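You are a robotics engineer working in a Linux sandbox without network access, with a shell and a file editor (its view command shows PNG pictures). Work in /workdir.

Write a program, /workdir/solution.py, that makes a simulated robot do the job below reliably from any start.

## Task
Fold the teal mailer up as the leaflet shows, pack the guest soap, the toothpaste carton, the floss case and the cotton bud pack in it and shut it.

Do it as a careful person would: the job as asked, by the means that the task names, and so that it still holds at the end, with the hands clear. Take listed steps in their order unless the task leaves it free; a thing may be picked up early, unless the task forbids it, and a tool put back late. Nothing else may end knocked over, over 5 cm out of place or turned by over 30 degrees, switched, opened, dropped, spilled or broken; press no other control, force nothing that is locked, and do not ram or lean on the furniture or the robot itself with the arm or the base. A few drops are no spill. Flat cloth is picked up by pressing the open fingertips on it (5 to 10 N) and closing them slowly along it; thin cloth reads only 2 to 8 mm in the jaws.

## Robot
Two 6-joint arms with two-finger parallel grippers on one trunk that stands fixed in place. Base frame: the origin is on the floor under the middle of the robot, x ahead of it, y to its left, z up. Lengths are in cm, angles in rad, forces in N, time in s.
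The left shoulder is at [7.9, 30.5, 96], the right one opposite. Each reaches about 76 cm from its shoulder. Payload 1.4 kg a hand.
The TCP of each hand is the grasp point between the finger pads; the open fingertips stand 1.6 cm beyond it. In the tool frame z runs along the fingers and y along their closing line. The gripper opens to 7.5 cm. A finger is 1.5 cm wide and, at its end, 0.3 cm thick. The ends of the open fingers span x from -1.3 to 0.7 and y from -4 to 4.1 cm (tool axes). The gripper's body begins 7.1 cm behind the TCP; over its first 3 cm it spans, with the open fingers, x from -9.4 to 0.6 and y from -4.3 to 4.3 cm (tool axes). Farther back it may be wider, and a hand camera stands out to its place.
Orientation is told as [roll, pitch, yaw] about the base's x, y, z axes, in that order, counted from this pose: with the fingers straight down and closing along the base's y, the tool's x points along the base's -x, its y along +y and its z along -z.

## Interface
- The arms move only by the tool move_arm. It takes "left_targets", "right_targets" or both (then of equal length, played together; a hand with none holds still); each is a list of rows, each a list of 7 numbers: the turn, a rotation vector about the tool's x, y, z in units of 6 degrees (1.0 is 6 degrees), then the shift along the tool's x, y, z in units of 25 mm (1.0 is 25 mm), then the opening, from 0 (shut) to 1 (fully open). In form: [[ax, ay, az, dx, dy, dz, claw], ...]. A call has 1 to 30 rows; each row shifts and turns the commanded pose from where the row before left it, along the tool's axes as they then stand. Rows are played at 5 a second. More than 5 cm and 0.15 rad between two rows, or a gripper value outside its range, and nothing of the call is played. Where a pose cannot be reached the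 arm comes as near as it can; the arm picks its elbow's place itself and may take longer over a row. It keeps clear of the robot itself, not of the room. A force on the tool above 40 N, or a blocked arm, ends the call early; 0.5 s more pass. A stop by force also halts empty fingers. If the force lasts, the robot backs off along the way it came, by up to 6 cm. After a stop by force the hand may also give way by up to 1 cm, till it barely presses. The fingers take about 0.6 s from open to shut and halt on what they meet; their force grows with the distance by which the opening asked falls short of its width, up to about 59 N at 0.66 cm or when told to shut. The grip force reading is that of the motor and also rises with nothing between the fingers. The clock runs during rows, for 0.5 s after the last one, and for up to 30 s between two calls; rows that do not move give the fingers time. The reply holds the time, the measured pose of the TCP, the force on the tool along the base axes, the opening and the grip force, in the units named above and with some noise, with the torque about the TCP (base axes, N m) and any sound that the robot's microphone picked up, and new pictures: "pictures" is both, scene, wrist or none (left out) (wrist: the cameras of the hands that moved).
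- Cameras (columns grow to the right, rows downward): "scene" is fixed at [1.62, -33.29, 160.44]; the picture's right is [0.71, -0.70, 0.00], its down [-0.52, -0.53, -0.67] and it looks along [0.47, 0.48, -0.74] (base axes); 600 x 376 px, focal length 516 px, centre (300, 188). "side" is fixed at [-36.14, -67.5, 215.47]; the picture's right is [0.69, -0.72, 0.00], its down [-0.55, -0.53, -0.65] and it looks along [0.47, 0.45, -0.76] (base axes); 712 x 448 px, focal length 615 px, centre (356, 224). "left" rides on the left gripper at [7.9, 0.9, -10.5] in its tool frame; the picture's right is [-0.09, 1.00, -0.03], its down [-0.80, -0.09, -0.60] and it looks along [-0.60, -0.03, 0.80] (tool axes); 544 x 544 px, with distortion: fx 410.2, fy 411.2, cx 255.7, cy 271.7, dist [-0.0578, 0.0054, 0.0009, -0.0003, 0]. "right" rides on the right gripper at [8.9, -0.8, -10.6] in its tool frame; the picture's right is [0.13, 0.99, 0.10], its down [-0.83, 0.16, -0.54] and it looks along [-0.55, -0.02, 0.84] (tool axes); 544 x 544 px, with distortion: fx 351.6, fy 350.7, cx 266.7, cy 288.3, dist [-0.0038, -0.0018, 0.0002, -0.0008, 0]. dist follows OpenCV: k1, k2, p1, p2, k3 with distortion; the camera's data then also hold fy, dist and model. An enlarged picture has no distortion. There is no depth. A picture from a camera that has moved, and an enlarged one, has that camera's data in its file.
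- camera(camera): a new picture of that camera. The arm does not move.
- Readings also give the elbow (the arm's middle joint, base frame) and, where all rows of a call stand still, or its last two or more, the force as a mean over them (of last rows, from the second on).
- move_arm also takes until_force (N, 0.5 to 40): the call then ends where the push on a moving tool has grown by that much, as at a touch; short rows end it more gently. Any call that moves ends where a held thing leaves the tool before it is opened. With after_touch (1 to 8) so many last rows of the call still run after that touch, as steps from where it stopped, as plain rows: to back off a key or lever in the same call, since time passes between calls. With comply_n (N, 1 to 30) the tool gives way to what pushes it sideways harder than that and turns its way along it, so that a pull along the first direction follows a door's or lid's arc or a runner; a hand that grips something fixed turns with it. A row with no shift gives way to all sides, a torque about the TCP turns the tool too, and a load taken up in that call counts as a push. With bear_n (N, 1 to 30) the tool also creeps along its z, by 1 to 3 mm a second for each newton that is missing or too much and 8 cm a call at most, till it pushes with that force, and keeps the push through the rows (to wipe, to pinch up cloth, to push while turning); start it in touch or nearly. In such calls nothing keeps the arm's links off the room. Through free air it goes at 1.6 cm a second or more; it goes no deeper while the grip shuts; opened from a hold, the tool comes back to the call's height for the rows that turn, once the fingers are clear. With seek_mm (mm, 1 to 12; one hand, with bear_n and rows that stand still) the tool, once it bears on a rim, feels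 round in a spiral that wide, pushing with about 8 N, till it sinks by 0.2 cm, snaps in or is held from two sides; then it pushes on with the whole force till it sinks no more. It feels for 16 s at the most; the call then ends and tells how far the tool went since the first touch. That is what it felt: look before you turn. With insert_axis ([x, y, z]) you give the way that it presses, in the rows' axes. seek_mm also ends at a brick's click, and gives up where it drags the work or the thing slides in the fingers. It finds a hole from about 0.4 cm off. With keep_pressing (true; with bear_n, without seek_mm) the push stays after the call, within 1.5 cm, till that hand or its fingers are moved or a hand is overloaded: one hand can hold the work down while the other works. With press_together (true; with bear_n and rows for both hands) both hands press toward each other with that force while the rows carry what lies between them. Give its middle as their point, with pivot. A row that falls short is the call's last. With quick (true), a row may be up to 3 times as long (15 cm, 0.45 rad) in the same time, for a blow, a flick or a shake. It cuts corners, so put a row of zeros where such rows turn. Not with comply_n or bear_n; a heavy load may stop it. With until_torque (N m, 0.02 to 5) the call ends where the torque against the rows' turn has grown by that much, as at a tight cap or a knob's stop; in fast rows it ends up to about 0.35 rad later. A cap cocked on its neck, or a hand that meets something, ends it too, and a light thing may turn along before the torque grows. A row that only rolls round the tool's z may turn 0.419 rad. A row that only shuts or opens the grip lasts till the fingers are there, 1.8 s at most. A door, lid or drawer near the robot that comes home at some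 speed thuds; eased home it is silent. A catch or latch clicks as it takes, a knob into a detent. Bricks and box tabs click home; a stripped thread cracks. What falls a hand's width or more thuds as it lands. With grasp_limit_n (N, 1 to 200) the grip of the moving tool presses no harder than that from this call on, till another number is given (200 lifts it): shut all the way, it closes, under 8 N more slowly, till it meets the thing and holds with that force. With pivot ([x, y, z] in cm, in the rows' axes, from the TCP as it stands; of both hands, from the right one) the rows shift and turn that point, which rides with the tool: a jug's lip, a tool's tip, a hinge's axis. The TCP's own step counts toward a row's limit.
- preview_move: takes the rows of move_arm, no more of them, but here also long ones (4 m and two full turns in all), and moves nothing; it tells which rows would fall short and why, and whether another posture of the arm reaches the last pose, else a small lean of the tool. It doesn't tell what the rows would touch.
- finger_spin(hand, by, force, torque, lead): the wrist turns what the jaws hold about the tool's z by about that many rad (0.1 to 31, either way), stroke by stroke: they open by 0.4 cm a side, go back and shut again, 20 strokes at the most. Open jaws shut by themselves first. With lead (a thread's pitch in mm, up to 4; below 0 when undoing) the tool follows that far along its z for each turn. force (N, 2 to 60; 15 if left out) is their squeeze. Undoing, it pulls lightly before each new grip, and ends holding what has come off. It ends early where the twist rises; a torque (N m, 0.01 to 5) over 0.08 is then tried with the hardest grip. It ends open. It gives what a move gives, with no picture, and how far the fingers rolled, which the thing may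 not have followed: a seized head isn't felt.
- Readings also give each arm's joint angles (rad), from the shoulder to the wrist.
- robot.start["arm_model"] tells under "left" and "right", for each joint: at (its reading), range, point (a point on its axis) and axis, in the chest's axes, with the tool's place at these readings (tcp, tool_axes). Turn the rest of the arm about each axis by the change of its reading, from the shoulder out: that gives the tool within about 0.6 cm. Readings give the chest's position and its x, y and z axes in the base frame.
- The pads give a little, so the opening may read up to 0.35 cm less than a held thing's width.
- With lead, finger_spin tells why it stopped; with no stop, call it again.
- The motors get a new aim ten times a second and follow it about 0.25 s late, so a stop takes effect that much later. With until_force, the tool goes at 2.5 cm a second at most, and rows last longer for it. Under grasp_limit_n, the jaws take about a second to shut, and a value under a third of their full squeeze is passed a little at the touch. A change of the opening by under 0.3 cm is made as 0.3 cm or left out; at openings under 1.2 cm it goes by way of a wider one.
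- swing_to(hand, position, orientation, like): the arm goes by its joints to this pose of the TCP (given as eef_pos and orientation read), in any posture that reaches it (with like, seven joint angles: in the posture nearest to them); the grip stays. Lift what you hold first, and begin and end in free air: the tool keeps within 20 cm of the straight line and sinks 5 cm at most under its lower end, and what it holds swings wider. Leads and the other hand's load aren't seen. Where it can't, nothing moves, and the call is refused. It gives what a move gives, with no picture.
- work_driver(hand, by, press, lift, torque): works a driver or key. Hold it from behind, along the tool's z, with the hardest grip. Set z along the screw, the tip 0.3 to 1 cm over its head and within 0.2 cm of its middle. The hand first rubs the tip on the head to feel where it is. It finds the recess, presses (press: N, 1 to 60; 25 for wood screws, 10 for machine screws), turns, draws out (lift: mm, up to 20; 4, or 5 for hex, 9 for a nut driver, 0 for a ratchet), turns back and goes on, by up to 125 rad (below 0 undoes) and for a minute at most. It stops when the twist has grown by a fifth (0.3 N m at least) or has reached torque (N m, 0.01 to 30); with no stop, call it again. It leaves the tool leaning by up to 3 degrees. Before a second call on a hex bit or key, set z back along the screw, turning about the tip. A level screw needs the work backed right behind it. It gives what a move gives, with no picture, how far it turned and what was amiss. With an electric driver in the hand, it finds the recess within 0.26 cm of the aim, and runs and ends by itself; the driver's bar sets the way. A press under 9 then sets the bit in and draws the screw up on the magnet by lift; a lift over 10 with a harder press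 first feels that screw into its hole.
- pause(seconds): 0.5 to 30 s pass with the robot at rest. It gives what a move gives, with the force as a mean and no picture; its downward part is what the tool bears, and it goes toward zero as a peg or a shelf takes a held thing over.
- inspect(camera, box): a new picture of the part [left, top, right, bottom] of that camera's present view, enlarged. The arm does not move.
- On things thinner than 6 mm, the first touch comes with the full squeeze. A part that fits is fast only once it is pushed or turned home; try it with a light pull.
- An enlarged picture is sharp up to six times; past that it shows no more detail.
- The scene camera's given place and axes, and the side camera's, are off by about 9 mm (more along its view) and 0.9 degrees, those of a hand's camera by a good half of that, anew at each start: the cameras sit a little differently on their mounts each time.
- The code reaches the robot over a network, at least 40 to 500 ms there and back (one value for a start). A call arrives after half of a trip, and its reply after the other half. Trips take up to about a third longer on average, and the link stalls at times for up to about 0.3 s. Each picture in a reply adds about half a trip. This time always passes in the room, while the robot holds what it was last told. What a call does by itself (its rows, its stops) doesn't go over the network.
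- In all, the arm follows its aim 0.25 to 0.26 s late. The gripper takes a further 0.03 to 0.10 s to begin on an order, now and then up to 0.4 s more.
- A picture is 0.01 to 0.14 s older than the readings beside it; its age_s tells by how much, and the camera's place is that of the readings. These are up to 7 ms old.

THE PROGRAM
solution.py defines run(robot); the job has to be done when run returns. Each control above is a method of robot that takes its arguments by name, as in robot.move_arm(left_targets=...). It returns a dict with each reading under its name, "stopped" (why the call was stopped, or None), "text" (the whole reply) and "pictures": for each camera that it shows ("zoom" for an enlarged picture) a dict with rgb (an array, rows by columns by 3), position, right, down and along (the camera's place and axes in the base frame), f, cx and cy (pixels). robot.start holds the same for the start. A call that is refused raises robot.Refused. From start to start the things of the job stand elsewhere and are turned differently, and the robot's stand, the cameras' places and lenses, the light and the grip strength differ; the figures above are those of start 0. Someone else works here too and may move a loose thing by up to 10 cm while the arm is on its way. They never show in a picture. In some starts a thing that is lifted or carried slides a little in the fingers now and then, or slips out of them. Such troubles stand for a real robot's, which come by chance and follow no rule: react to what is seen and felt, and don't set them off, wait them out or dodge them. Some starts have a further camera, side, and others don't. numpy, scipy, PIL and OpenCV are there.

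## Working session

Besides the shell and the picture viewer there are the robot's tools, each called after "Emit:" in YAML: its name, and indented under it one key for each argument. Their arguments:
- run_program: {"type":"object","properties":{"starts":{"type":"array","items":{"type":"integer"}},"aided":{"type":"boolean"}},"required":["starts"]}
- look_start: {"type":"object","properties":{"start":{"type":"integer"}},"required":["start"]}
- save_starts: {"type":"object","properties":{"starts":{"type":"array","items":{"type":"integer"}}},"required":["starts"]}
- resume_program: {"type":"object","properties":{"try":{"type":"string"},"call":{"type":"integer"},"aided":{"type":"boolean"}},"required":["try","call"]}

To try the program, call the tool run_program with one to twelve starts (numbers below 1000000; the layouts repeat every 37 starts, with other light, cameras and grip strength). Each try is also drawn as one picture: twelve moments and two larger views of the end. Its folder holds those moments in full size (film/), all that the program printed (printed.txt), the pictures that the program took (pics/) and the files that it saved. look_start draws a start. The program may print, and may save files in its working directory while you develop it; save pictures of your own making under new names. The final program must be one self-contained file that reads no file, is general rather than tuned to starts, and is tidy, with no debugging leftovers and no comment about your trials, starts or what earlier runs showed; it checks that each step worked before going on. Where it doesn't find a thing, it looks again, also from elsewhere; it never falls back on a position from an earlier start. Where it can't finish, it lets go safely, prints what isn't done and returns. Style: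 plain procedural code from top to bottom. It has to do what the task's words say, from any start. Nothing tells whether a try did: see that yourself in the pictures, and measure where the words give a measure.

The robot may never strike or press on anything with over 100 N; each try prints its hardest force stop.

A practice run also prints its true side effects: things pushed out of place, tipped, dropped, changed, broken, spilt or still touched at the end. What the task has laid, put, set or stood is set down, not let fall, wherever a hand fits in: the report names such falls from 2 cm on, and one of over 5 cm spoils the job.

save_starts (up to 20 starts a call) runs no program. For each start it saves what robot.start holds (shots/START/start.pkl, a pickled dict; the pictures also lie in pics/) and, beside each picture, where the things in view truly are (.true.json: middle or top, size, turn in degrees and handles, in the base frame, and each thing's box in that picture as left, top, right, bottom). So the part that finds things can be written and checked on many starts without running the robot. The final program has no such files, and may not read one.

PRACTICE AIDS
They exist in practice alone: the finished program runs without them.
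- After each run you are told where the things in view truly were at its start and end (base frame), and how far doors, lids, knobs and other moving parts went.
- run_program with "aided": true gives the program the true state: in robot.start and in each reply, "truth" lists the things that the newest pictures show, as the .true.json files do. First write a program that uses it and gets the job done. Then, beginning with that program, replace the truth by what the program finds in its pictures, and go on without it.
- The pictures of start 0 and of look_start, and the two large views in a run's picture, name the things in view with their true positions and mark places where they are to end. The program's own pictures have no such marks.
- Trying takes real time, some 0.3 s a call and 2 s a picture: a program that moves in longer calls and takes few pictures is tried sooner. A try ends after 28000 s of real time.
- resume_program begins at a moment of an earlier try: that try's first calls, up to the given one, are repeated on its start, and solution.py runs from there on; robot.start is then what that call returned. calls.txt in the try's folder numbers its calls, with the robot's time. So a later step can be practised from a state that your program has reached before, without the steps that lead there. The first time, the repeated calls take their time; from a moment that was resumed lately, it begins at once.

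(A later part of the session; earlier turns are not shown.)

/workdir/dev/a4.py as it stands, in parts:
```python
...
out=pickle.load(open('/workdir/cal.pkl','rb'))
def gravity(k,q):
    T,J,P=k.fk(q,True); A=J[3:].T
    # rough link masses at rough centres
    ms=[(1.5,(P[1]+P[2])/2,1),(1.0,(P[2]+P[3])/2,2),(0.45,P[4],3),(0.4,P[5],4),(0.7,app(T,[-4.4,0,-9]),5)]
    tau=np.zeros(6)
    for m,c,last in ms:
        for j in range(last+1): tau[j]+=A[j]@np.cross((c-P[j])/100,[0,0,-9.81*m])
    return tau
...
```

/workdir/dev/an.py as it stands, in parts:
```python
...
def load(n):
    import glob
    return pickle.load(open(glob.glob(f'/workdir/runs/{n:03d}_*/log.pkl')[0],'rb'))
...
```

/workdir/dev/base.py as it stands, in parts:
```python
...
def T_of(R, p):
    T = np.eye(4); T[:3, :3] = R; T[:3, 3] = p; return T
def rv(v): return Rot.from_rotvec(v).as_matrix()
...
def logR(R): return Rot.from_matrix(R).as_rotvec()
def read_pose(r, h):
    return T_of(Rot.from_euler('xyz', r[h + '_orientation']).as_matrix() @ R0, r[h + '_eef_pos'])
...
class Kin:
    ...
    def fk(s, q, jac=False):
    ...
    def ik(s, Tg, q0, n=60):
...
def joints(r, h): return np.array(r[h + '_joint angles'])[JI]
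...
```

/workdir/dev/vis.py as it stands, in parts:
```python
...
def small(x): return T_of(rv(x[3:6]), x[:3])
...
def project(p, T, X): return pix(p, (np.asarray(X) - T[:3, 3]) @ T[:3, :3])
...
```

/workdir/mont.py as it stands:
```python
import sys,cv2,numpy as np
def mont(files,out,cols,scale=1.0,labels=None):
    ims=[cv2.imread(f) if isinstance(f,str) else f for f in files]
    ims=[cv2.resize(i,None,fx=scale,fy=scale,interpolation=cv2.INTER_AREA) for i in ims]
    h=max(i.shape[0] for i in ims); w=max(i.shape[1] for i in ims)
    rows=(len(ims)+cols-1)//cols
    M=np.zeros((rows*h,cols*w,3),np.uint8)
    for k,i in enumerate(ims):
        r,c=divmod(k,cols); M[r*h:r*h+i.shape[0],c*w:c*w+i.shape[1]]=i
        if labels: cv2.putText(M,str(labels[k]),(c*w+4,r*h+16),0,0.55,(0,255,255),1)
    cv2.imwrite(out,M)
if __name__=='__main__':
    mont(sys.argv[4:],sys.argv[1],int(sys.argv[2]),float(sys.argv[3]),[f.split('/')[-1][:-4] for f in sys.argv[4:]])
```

```bash
cd /workdir/dev; cat > a5.py <<'E'
exec(open('a4.py').read().split('for st,(S,M,D)')[0])
for st in (0,2,3):
    S,M,D=out[st]
    for h in ('left','right'):
        k=Kin(S,h)
        e=np.array([np.r_[(k.fk(joints(d[1],h))-read_pose(d[1],h))[:3,3]] for d in D if d[0]==h]); 
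        T0=k.fk(np.zeros(6),True)
        print(st,h,e.mean(0),e.std(0),'zero tcp',T0[0][:3,3],T0[2].round(2).tolist())
def test(names):
  tot=[]
  for st,(S,M,D) in out.items():
   for h in ('left','right'):
    k=Kin(S,h); Dh=[d for d in D if d[0]==h]
    Q=[k.ik(read_pose(d[1],h),joints(d[1],h))[0] for d in Dh]; TA=[gravity(k,q) for q in Q]; q0=np.mean(Q,0)
    def res(x,show=False):
        errs=[]
        for (_,r,p,E,f),q,ta in zip(Dh,Q,TA):
            dq=x[:6]/57.3
            if 'flex' in names: dq=dq+x[18:24]/57.3*ta
            if 'gain' in names: dq=dq+x[24:30]/57.3*(q-q0)
            if 'sign' in names: dq=dq+x[39:45]/57.3*np.tanh(ta/0.1)
            T=k.fk(q+dq); Tr=k.fk(q)
            if 'cart' in names: T[:3,3]+=x[30]*(T[:3,3]-Tr[:3,3])
            if 'base' in names: T=small(x[31:37]*[1,1,1,1/57.3,1/57.3,1/57.3])@T
            C=small(x[12:18]*[1,1,1,1/57.3,1/57.3,1/57.3])@inv(M)@T@E@small(x[6:12]*[1,1,1,1/57.3,1/57.3,1/57.3])
            Tt=f[0]@inv(E); Tm=C@inv(E); errs.append(np.r_[Tm[:3,3]-Tt[:3,3],np.degrees(logR(Tm[:3,:3]@Tt[:3,:3].T))])
        errs=np.array(errs)
        if show: return errs
        return np.r_[(errs/[.05,.05,.05,.1,.1,.1]).ravel(),x[:6]/3,x[6:9]/0.4,x[9:12]/0.5,x[12:15]/0.05,x[15:18]/[.01,.01,.3],x[18:24]/1,x[24:30]/1,x[30],x[31:34]/1,x[34:37]/0.5,x[37:39],x[39:45]]
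    s=least_squares(res,np.zeros(45)); x=s.x
    print('  ',names,st,h[0],np.sqrt((res(x,True)**2).mean(0)),x[:6],x[18:24] if 'flex' in names else '',x[24:30] if 'gain' in names else '',x[30].round(2) if 'cart' in names else '',x[31:37] if 'base' in names else '')
test(['base']);test(['gain']);test(['cart'])
E
python3 a5.py
```

```text
0 left [-0.   -0.    0.01] [0.02 0.03 0.03] zero tcp [  6.41  13.37 154.31] [[6.01, 30.0, 91.93], [8.01, 30.0, 96.02], [8.01, 29.99, 122.42], [2.01, 30.0, 146.92], [-1.94, 30.0, 154.31], [2.01, 26.47, 154.31]]
0 right [ 0.   -0.    0.03] [0.03 0.03 0.04] zero tcp [  6.4  -13.37 154.31] [[5.99, -30.0, 91.93], [7.99, -30.0, 96.02], [8.0, -30.0, 122.42], [2.0, -29.99, 146.91], [-1.96, -30.0, 154.31], [2.0, -26.47, 154.32]]
2 left [-0.01  0.    0.02] [0.02 0.03 0.03] zero tcp [  6.4   13.38 154.3 ] [[5.99, 30.0, 91.91], [7.99, 29.99, 96.0], [7.99, 30.0, 122.4], [1.99, 30.0, 146.91], [-1.96, 30.0, 154.3], [2.0, 26.47, 154.3]]
2 right [-0.02 -0.01 -0.01] [0.02 0.03 0.03] zero tcp [  6.39 -13.38 154.31] [[5.99, -30.0, 91.91], [7.99, -30.0, 96.0], [7.99, -30.0, 122.4], [1.99, -30.0, 146.91], [-1.96, -30.0, 154.32], [1.99, -26.48, 154.31]]
3 left [0.02 0.01 0.03] [0.03 0.03 0.03] zero tcp [  6.42  13.38 154.3 ] [[6.02, 30.01, 91.92], [8.02, 30.01, 96.01], [8.02, 30.01, 122.41], [2.02, 30.01, 146.91], [-1.92, 30.01, 154.3], [2.03, 26.47, 154.29]]
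3 right [0.02 0.02 0.01] [0.03 0.02 0.04] zero tcp [  6.42 -13.36 154.31] [[6.02, -29.99, 91.92], [8.02, -29.99, 96.01], [8.02, -29.99, 122.41], [2.02, -29.99, 146.91], [-1.93, -29.99, 154.31], [2.02, -26.46, 154.31]]
   ['base'] 0 l [0.09 0.04 0.07 0.06 0.1  0.17] [ 0.03  0.69  0.64 -0.65 -0.36 -0.54]    [ 1.14  0.25  0.02 -0.02 -0.69 -0.14]
   ['base'] 0 r [0.05 0.06 0.04 0.05 0.09 0.12] [-0.64  0.1   0.43  0.86 -1.24 -0.18]    [ 0.53 -0.32  0.14 -0.07 -0.15  0.04]
   ['base'] 2 l [0.08 0.04 0.07 0.06 0.1  0.12] [-0.37  0.64  0.25 -4.22 -1.55  1.2 ]    [-1.09  1.09  0.51  0.47 -0.34  0.18]
   ['base'] 2 r [0.07 0.04 0.06 0.05 0.12 0.12] [-0.5   0.73 -0.1   1.63 -1.3   3.34]    [ 1.04 -0.86 -0.04 -0.21 -0.26  0.1 ]
   ['base'] 3 l [0.09 0.05 0.04 0.08 0.14 0.16] [-0.36  1.09  0.47 -3.21 -0.02  2.29]    [-0.04  0.48  0.61  0.27 -0.7   0.03]
   ['base'] 3 r [0.04 0.05 0.06 0.07 0.14 0.1 ] [ 0.09  0.33  0.87 -5.77 -0.24 -1.45]    [-0.73 -0.52  0.2  -0.29 -0.76 -0.11]
   ['gain'] 0 l [0.09 0.04 0.07 0.06 0.14 0.17] [-0.21  0.16  0.43 -0.57 -0.25 -0.58]  [-0.16  0.11  0.18  0.23  0.42 -0.05]  
   ['gain'] 0 r [0.04 0.06 0.03 0.05 0.07 0.1 ] [-0.94 -0.11  0.15  1.29 -1.15 -0.31]  [ 0.11  0.45  0.26  0.02  0.05 -0.17]  
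   ['gain'] 2 l [0.1  0.08 0.12 0.17 0.14 0.18] [ 0.35 -1.83  2.54 -3.95 -1.12  1.18]  [ 0.17  0.11 -1.36 -1.34 -0.16  0.07]  
   ['gain'] 2 r [0.07 0.05 0.06 0.06 0.13 0.11] [-1.27  1.05 -0.81  1.93 -1.08  3.23]  [-0.34  0.24  0.31  0.27  0.05  0.08]  
   ['gain'] 3 l [0.1  0.08 0.1  0.14 0.13 0.17] [ 0.61 -0.54  1.11 -2.52  0.5   2.1 ]  [-0.13 -0.05 -0.81 -0.9   0.06 -0.09]  
   ['gain'] 3 r [0.1  0.1  0.13 0.17 0.17 0.2 ] [ 1.48 -2.05  2.79 -5.6   0.31 -1.42]  [ 0.18  0.38 -1.23 -1.46 -0.01  0.05]  
   ['cart'] 0 l [0.09 0.04 0.07 0.07 0.17 0.19] [-0.16  0.01  0.33 -0.26 -0.22 -0.57]   0.52 
   ['cart'] 0 r [0.05 0.06 0.04 0.05 0.09 0.12] [-1.03 -0.1   0.49  0.97 -1.17 -0.33]   -0.15 
   ['cart'] 2 l [0.11 0.08 0.21 0.11 0.12 0.15] [ 0.66  0.65 -0.05 -3.92 -1.08  1.15]   -0.45 
   ['cart'] 2 r [0.06 0.06 0.07 0.05 0.13 0.14] [-1.34  0.71 -0.35  1.78 -1.08  3.17]   -0.06 
   ['cart'] 3 l [0.11 0.07 0.14 0.1  0.16 0.19] [ 0.67  1.74 -0.42 -3.29  0.58  2.23]   -0.58 
   ['cart'] 3 r [0.09 0.11 0.19 0.1  0.2  0.18] [ 2.1   1.39 -0.45 -5.88  0.23 -1.35]   -0.42 
```

```bash
cd /workdir/dev; cat > a5.py <<'E'
exec(open('a4.py').read().split('for st,(S,M,D)')[0])
def test(names):
  tot=[]
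  for st,(S,M,D) in out.items():
   for h in ('left','right'):
    k=Kin(S,h); Dh=[d for d in D if d[0]==h]
    Q=[k.ik(read_pose(d[1],h),joints(d[1],h))[0] for d in Dh]; TA=[gravity(k,q) for q in Q]; q0=np.mean(Q,0)
    DR=np.sign(np.diff([Q[0]]+Q,axis=0))
    def res(x,show=False):
        errs=[]
        for (_,r,p,E,f),q,ta,dr in zip(Dh,Q,TA,DR):
            dq=x[:6]/57.3
            if 'flex' in names: dq=dq+x[18:24]/57.3*ta
            if 'dir' in names: dq=dq+x[24:30]/57.3*dr*[1,0,0,0,0,1]
            if 'sign' in names: dq=dq+x[39:45]/57.3*np.tanh(ta/0.1)
            T=k.fk(q+dq); 
            T[:3,3]+=x[31:34]
            if 'tool' in names: T=T@T_of(np.eye(3),x[34:37])
            C=small(x[12:18]*[1,1,1,1/57.3,1/57.3,1/57.3])@inv(M)@T@E@small(x[6:12]*[1,1,1,1/57.3,1/57.3,1/57.3])
            Tt=f[0]@inv(E); Tm=C@inv(E); errs.append(np.r_[Tm[:3,3]-Tt[:3,3],np.degrees(logR(Tm[:3,:3]@Tt[:3,:3].T))])
        errs=np.array(errs)
        if show: return errs
        return np.r_[(errs/[.05,.05,.05,.1,.1,.1]).ravel(),x[:6]/3,x[6:9]/0.5,x[9:12]/0.5,x[12:15]/0.05,x[15:18]/[.01,.01,.3],x[18:24]/[.1,.1,.1,.3,.5,.5],x[24:30]/1,x[30],x[31:34]/2,x[34:37]/0.5,x[37:39],x[39:45]/.3]
    s=least_squares(res,np.zeros(45)); x=s.x
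    print('  ',st,h[0],np.sqrt((res(x,True)**2).mean(0)),x[:6],x[31:34],'he',x[6:9],x[18:24] if 'flex' in names else '',x[24:30:5] if 'dir' in names else '',x[39:45] if 'sign' in names else '')
test([]);test(['dir']);test(['dir','flex']);test(['dir','flex','sign'])
E
python3 a5.py
```

```text
   0 l [0.09 0.04 0.07 0.07 0.17 0.19] [ 0.2   0.03  0.68 -0.62 -0.23 -0.56] [0.09 0.26 0.14] he [ 0.04 -0.23 -0.85]   
   0 r [0.05 0.06 0.03 0.05 0.09 0.12] [-0.57  0.06  0.44  0.85 -1.13 -0.27] [ 0.32 -0.21  0.2 ] he [ 0.08 -0.11  0.04]   
   2 l [0.08 0.04 0.11 0.07 0.12 0.15] [-0.6   0.76  0.18 -4.29 -1.1   0.9 ] [-1.86  0.25  0.88] he [-0.3  -0.28  0.11]   
   2 r [0.06 0.05 0.07 0.06 0.13 0.14] [-0.36  0.7  -0.16  1.62 -1.07  3.22] [ 0.65 -0.53  0.17] he [-0.05 -0.12  1.2 ]   
   3 l [0.09 0.06 0.1  0.1  0.16 0.18] [-0.44  0.77  0.43 -3.2   0.52  2.01] [-1.31 -0.05  0.81] he [-0.01  0.07 -0.16]   
   3 r [0.05 0.08 0.1  0.1  0.18 0.17] [-0.04  0.1   0.84 -5.91  0.21 -1.65] [-2.17 -0.02  0.66] he [-0.12  0.25 -0.1 ]   
   0 l [0.07 0.03 0.07 0.07 0.17 0.13] [ 0.26  0.15  0.48 -0.53 -0.23 -0.49] [0.11 0.29 0.06] he [ 0.   -0.2  -0.95]  [-0.14 -0.03] 
   0 r [0.04 0.04 0.03 0.04 0.09 0.09] [-0.62  0.13  0.19  1.06 -1.17 -0.3 ] [ 0.32 -0.14 -0.06] he [ 0.05  0.01 -0.12]  [-0.08 -0.07] 
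   2 l [0.08 0.04 0.11 0.07 0.12 0.11] [-0.59  0.88 -0.1  -4.13 -1.1   0.88] [-1.87  0.25  0.69] he [-0.29 -0.18 -0.01]  [-0.09 -0.03] 
   2 r [0.05 0.04 0.07 0.06 0.13 0.07] [-0.31  0.86 -0.52  1.83 -1.08  3.25] [ 0.68 -0.52 -0.09] he [-0.04  0.01  1.  ]  [-0.11  0.  ] 
   3 l [0.08 0.06 0.1  0.11 0.15 0.16] [-0.42  0.87  0.18 -3.04  0.53  2.02] [-1.3  -0.04  0.63] he [-0.    0.17 -0.26]  [-0.08 -0.07] 
   3 r [0.06 0.07 0.1  0.09 0.18 0.15] [ 0.    0.18  0.69 -5.84  0.23 -1.62] [-2.16 -0.05  0.59] he [-0.11  0.27 -0.17]  [-0.08 -0.  ] 
   0 l [0.07 0.03 0.07 0.06 0.14 0.14] [ 0.25  0.15  0.31 -0.49 -0.24 -0.52] [ 0.08  0.3  -0.04] he [ 0.01 -0.14 -1.  ] [-0.    0.    0.02 -0.05 -0.58 -0.  ] [-0.13 -0.03] 
   0 r [0.04 0.04 0.03 0.04 0.07 0.09] [-0.64 -0.53  0.11  1.2  -1.18 -0.32] [ 0.37 -0.05 -0.29] he [ 0.04  0.03 -0.14] [-0.    0.03  0.02  0.16  0.15 -0.  ] [-0.08 -0.07] 
   2 l [0.07 0.03 0.1  0.06 0.11 0.11] [-0.54 -0.26  0.27 -3.74 -1.11  0.92] [-1.71  0.2   0.26] he [-0.3  -0.16 -0.04] [-0.    0.06 -0.09  0.4   0.14 -0.  ] [-0.08 -0.02] 
   2 r [0.05 0.04 0.07 0.06 0.11 0.07] [-0.29  0.2  -1.01  2.01 -1.08  3.27] [ 0.77 -0.48 -0.32] he [-0.04  0.03  0.97] [ 0.    0.04  0.08  0.19 -0.01 -0.  ] [-0.11 -0.  ] 
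   3 l [0.08 0.05 0.09 0.09 0.14 0.16] [-0.45  0.33  0.48 -2.81  0.5   1.99] [-1.27 -0.09  0.36] he [-0.    0.19 -0.28] [ 0.    0.03 -0.1   0.33 -0.19 -0.  ] [-0.07 -0.07] 
   3 r [0.05 0.06 0.09 0.1  0.14 0.14] [ 0.05 -0.88  0.3  -5.42  0.27 -1.56] [-2.04 -0.01  0.26] he [-0.11  0.28 -0.2 ] [ 0.    0.07  0.03  0.37 -0.29  0.  ] [-0.07 -0.  ] 
   0 l [0.07 0.03 0.07 0.06 0.14 0.14] [ 0.25  0.15  0.3  -0.56 -0.24 -0.52] [ 0.08  0.3  -0.04] he [ 0.01 -0.14 -1.  ] [-0.    0.    0.02 -0.05 -0.67  0.  ] [-0.13 -0.03] [0.   0.   0.   0.08 0.02 0.  ]
   0 r [0.04 0.04 0.03 0.04 0.07 0.09] [-0.64 -0.52  0.11  1.19 -1.18 -0.32] [ 0.37 -0.05 -0.29] he [ 0.04  0.03 -0.14] [ 0.    0.03  0.02  0.16  0.18 -0.  ] [-0.08 -0.07] [ 0.   -0.01  0.    0.01 -0.01 -0.  ]
   2 l [0.07 0.03 0.1  0.06 0.1  0.12] [-0.54 -0.27  0.27 -3.7  -1.12  0.92] [-1.71  0.2   0.26] he [-0.3  -0.16 -0.04] [-0.    0.06 -0.09  0.41 -0.25 -0.  ] [-0.08 -0.02] [ 0.   -0.    0.   -0.03  0.09 -0.  ]
   2 r [0.05 0.04 0.07 0.06 0.11 0.07] [-0.29  0.2  -1.    1.99 -1.08  3.27] [ 0.77 -0.49 -0.32] he [-0.04  0.03  0.97] [ 0.    0.04  0.08  0.19 -0.03 -0.  ] [-0.11 -0.  ] [ 0.    0.   -0.01  0.02  0.   -0.  ]
   3 l [0.08 0.05 0.09 0.09 0.14 0.16] [-0.45  0.33  0.49 -2.82  0.5   2.  ] [-1.27 -0.09  0.36] he [-0.    0.19 -0.28] [-0.    0.03 -0.1   0.33 -0.33 -0.  ] [-0.07 -0.07] [ 0.    0.    0.    0.02  0.03 -0.01]
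   3 r [0.05 0.06 0.09 0.1  0.13 0.14] [ 0.04 -0.8   0.34 -5.49  0.27 -1.57] [-2.05 -0.    0.27] he [-0.11  0.28 -0.2 ] [ 0.    0.07  0.02  0.3  -0.05  0.  ] [-0.07 -0.01] [-0.   -0.01  0.    0.07 -0.06  0.01]
```

```bash
cd /workdir/dev; cat > a5.py <<'E'
exec(open('a4.py').read().split('for st,(S,M,D)')[0])
def fk2(k,q,ins):
    T=np.eye(4)
    for i in range(7):
        if i in ins:
            p=k.pt[i] if i<6 else k.M[:3,3]
            T=T@T_of(np.eye(3),p)@small(ins[i])@T_of(np.eye(3),-p)
        if i<6:
            R=rv(k.ax[i]*(q[i]-k.at[i])); T=T@T_of(R,k.pt[i]-R@k.pt[i])
    return T@k.M
def test(names,where,rot=[]):
  tot=[]
  for st,(S,M,D) in out.items():
   for h in ('left','right'):
    k=Kin(S,h); Dh=[d for d in D if d[0]==h]
    Q=[k.ik(read_pose(d[1],h),joints(d[1],h))[0] for d in Dh]; TA=[gravity(k,q) for q in Q]; q0=np.mean(Q,0)
    DR=np.sign(np.diff([Q[0]]+Q,axis=0))
    def res(x,show=False):
        errs=[]
        ins={i:np.r_[x[30+6*n:33+6*n],x[33+6*n:36+6*n]/57.3*(i in rot)] for n,i in enumerate(where)}
        for (_,r,p,E,f),q,ta,dr in zip(Dh,Q,TA,DR):
            dq=x[:6]/57.3
            if 'flex' in names: dq=dq+x[18:24]/57.3*ta
            dq=dq+x[24:30]/57.3*dr*[1,0,0,0,0,1]
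            T=fk2(k,q+dq,ins)
            C=small(x[12:18]*[1,1,1,1/57.3,1/57.3,1/57.3])@inv(M)@T@E@small(x[6:12]*[1,1,1,1/57.3,1/57.3,1/57.3])
            Tt=f[0]@inv(E); Tm=C@inv(E); errs.append(np.r_[Tm[:3,3]-Tt[:3,3],np.degrees(logR(Tm[:3,:3]@Tt[:3,:3].T))])
        errs=np.array(errs)
        if show: return errs
        return np.r_[(errs/[.05,.05,.05,.1,.1,.1]).ravel(),x[:6]/3,x[6:9]/0.5,x[9:12]/0.5,x[12:15]/0.05,x[15:18]/[.01,.01,.3],x[18:24]/[.1,.1,.1,.3,.5,.5],x[24:30]/1,x[30:]/1.5]
    s=least_squares(res,np.zeros(30+6*len(where)),max_nfev=6); x=s.x; tot.append(round(s.cost))
    if 'v' in names: print('  ',st,h[0],np.sqrt((res(x,True)**2).mean(0)),x[:6],x[30:],'he',x[6:9])
  print(names,where,rot,tot)
for w in range(5): test([],[w])
test(['v'],[0],[0]); test(['v'],[1],[1]); test(['v','flex'],[0,1],[0,1])
E
python3 a5.py
```

```text
[] [0] [] [80, 28, 88, 51, 107, 111]
[] [1] [] [79, 28, 129, 55, 119, 206]
[] [2] [] [80, 27, 355, 57, 215, 495]
[] [3] [] [80, 28, 172, 57, 133, 263]
[] [4] [] [78, 28, 246, 55, 175, 345]
   0 l [0.07 0.03 0.07 0.06 0.1  0.11] [ 0.21  0.83  0.45 -0.57 -0.36 -0.47] [ 0.13  0.32 -0.01 -0.02 -0.72 -0.05] he [ 0.02 -0.17 -0.96]
   0 r [0.04 0.03 0.03 0.04 0.09 0.08] [-0.48  0.14  0.18  1.07 -1.29 -0.2 ] [ 0.36 -0.16 -0.06 -0.11 -0.16 -0.12] he [ 0.03  0.01 -0.13]
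   2 l [0.08 0.03 0.07 0.05 0.1  0.07] [-0.4   0.63 -0.03 -4.05 -1.56  1.16] [-1.72  0.4   0.62  0.56 -0.23  0.1 ] he [-0.29 -0.17 -0.02]
   2 r [0.05 0.04 0.06 0.05 0.11 0.05] [-0.22  0.86 -0.45  1.83 -1.34  3.39] [ 0.75 -0.56 -0.15 -0.24 -0.25 -0.05] he [-0.08  0.02  0.98]
   3 l [0.08 0.04 0.04 0.08 0.14 0.13] [-0.26  1.12  0.21 -3.04 -0.03  2.3 ] [-1.15  0.1   0.64  0.32 -0.66  0.06] he [ 0.01  0.16 -0.25]
   3 r [0.05 0.05 0.05 0.06 0.14 0.08] [ 0.03  0.32  0.76 -5.73 -0.24 -1.4 ] [-1.99 -0.11  0.37 -0.34 -0.73  0.01] he [-0.15  0.36 -0.24]
['v'] [0] [0] [57, 25, 57, 41, 66, 52]
   0 l [0.07 0.03 0.07 0.07 0.17 0.11] [-0.2   0.06  0.69 -0.65 -0.46 -0.5 ] [0.1  0.03 0.15 0.22 0.07 0.05] he [ 0.01 -0.24 -0.91]
   0 r [0.04 0.03 0.03 0.05 0.09 0.07] [-0.77  0.08  0.26  1.03 -1.44 -0.22] [ 0.05 -0.05  0.01 -0.27  0.09 -0.19] he [ 0.05 -0.03 -0.07]
   2 l [0.13 0.05 0.1  0.08 0.12 0.12] [ 0.17  1.02 -1.28 -3.35 -1.13  0.94] [-1.28  0.68 -0.21  0.17  0.19 -0.04] he [-0.33  0.24 -0.64]
   2 r [0.05 0.05 0.07 0.06 0.13 0.06] [-0.96  0.61 -0.29  1.7  -1.23  3.23] [ 0.22  0.04  0.1  -0.21  0.06 -0.24] he [-0.05 -0.11  1.13]
   3 l [0.11 0.05 0.09 0.1  0.15 0.14] [ 0.15  0.84 -0.49 -2.55  0.23  2.04] [-0.86  0.15  0.05  0.37  0.04 -0.03] he [-0.02  0.48 -0.61]
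   3 r [0.09 0.12 0.11 0.09 0.2  0.14] [ 0.98  0.54 -0.96 -4.66 -0.29 -1.45] [-1.23 -0.76 -0.48 -0.53 -0.18  0.24] he [-0.08  0.72 -0.79]
['v'] [1] [1] [78, 26, 129, 55, 116, 194]
   0 l [0.06 0.03 0.07 0.05 0.08 0.09] [ 0.16  0.15  1.08 -0.77 -0.54 -0.45] [-0.2   0.41  0.12 -0.16 -1.08 -0.04  0.55  0.15  0.12  0.19  0.09 -0.04] he [-0.01 -0.4  -0.7 ]
   0 r [0.04 0.03 0.03 0.05 0.06 0.06] [-0.43 -0.35  0.26  1.11 -1.44 -0.18] [ 0.24 -0.18 -0.1   0.17 -0.33 -0.11  0.17 -0.12 -0.1  -0.19 -0.04 -0.1 ] he [ 0.05 -0.06 -0.01]
   2 l [0.07 0.03 0.06 0.06 0.08 0.07] [-0.3  -0.29  0.09 -3.86 -1.5   1.18] [-1.82  0.52  0.2   0.41 -0.5   0.07  0.28 -0.19  0.21 -0.11 -0.02  0.07] he [-0.29 -0.26  0.11]
   2 r [0.04 0.03 0.06 0.05 0.09 0.06] [-0.14  0.11 -0.6   1.95 -1.25  3.42] [ 0.63 -0.52 -0.13 -0.18 -0.48 -0.04  0.26 -0.02 -0.14  0.12  0.09 -0.03] he [-0.08 -0.07  1.08]
   3 l [0.07 0.04 0.04 0.06 0.11 0.13] [-0.25  0.39  0.4  -3.08 -0.03  2.24] [-1.45  0.44  0.35  0.13 -0.95  0.06  0.44 -0.37  0.37  0.    0.11  0.07] he [ 0.01 -0.07  0.  ]
   3 r [0.04 0.04 0.03 0.06 0.09 0.09] [ 0.08 -0.56  1.01 -5.57 -0.21 -1.3 ] [-2.05 -0.09  0.14 -0.21 -0.9   0.02  0.25  0.04  0.17  0.06 -0.13  0.02] he [-0.16  0.22 -0.1 ]
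['v', 'flex'] [0, 1] [0, 1] [47, 19, 47, 34, 55, 36]
```

```bash
cd /workdir/dev; cat > a6.py <<'E'
from an import *
out=pickle.load(open('/workdir/cal.pkl','rb'))
ims=[]
for st,(S,M,D) in out.items():
  for h in ('left','right'):
    Dh=[d for d in D if d[0]==h]
    mx=np.max([d[2]['rgb'] for d in Dh[:10]],0); p=Dh[0][2]; E=Dh[0][3]
    for s in (-1,1):
        c=project(p,E,[0.55,s*3.85,1.6]).round().astype(int)
        crop=cv2.resize(mx[c[1]-25:c[1]+65,c[0]-35:c[0]+35],None,fx=4,fy=4,interpolation=cv2.INTER_CUBIC)
        crop=np.clip(crop*1.6,0,255).astype(np.uint8)
        for poly in ([[0.55,s*4.35,-1],[0.55,s*3.95,1.6],[0.55,s*3.75,1.6],[-0.7,s*3.75,1.6],[-3.1,s*3.75,-1]],):
            u=(project(p,E,poly)-c+[35,25]+0.5)*4-0.5
            cv2.polylines(crop,[u.round().astype(np.int32)],False,(255,0,0),1)
        ims.append(crop[...,::-1].copy())
mont(ims,'/workdir/m.png',6)
E
python3 a6.py
```

```text
(no output)
```

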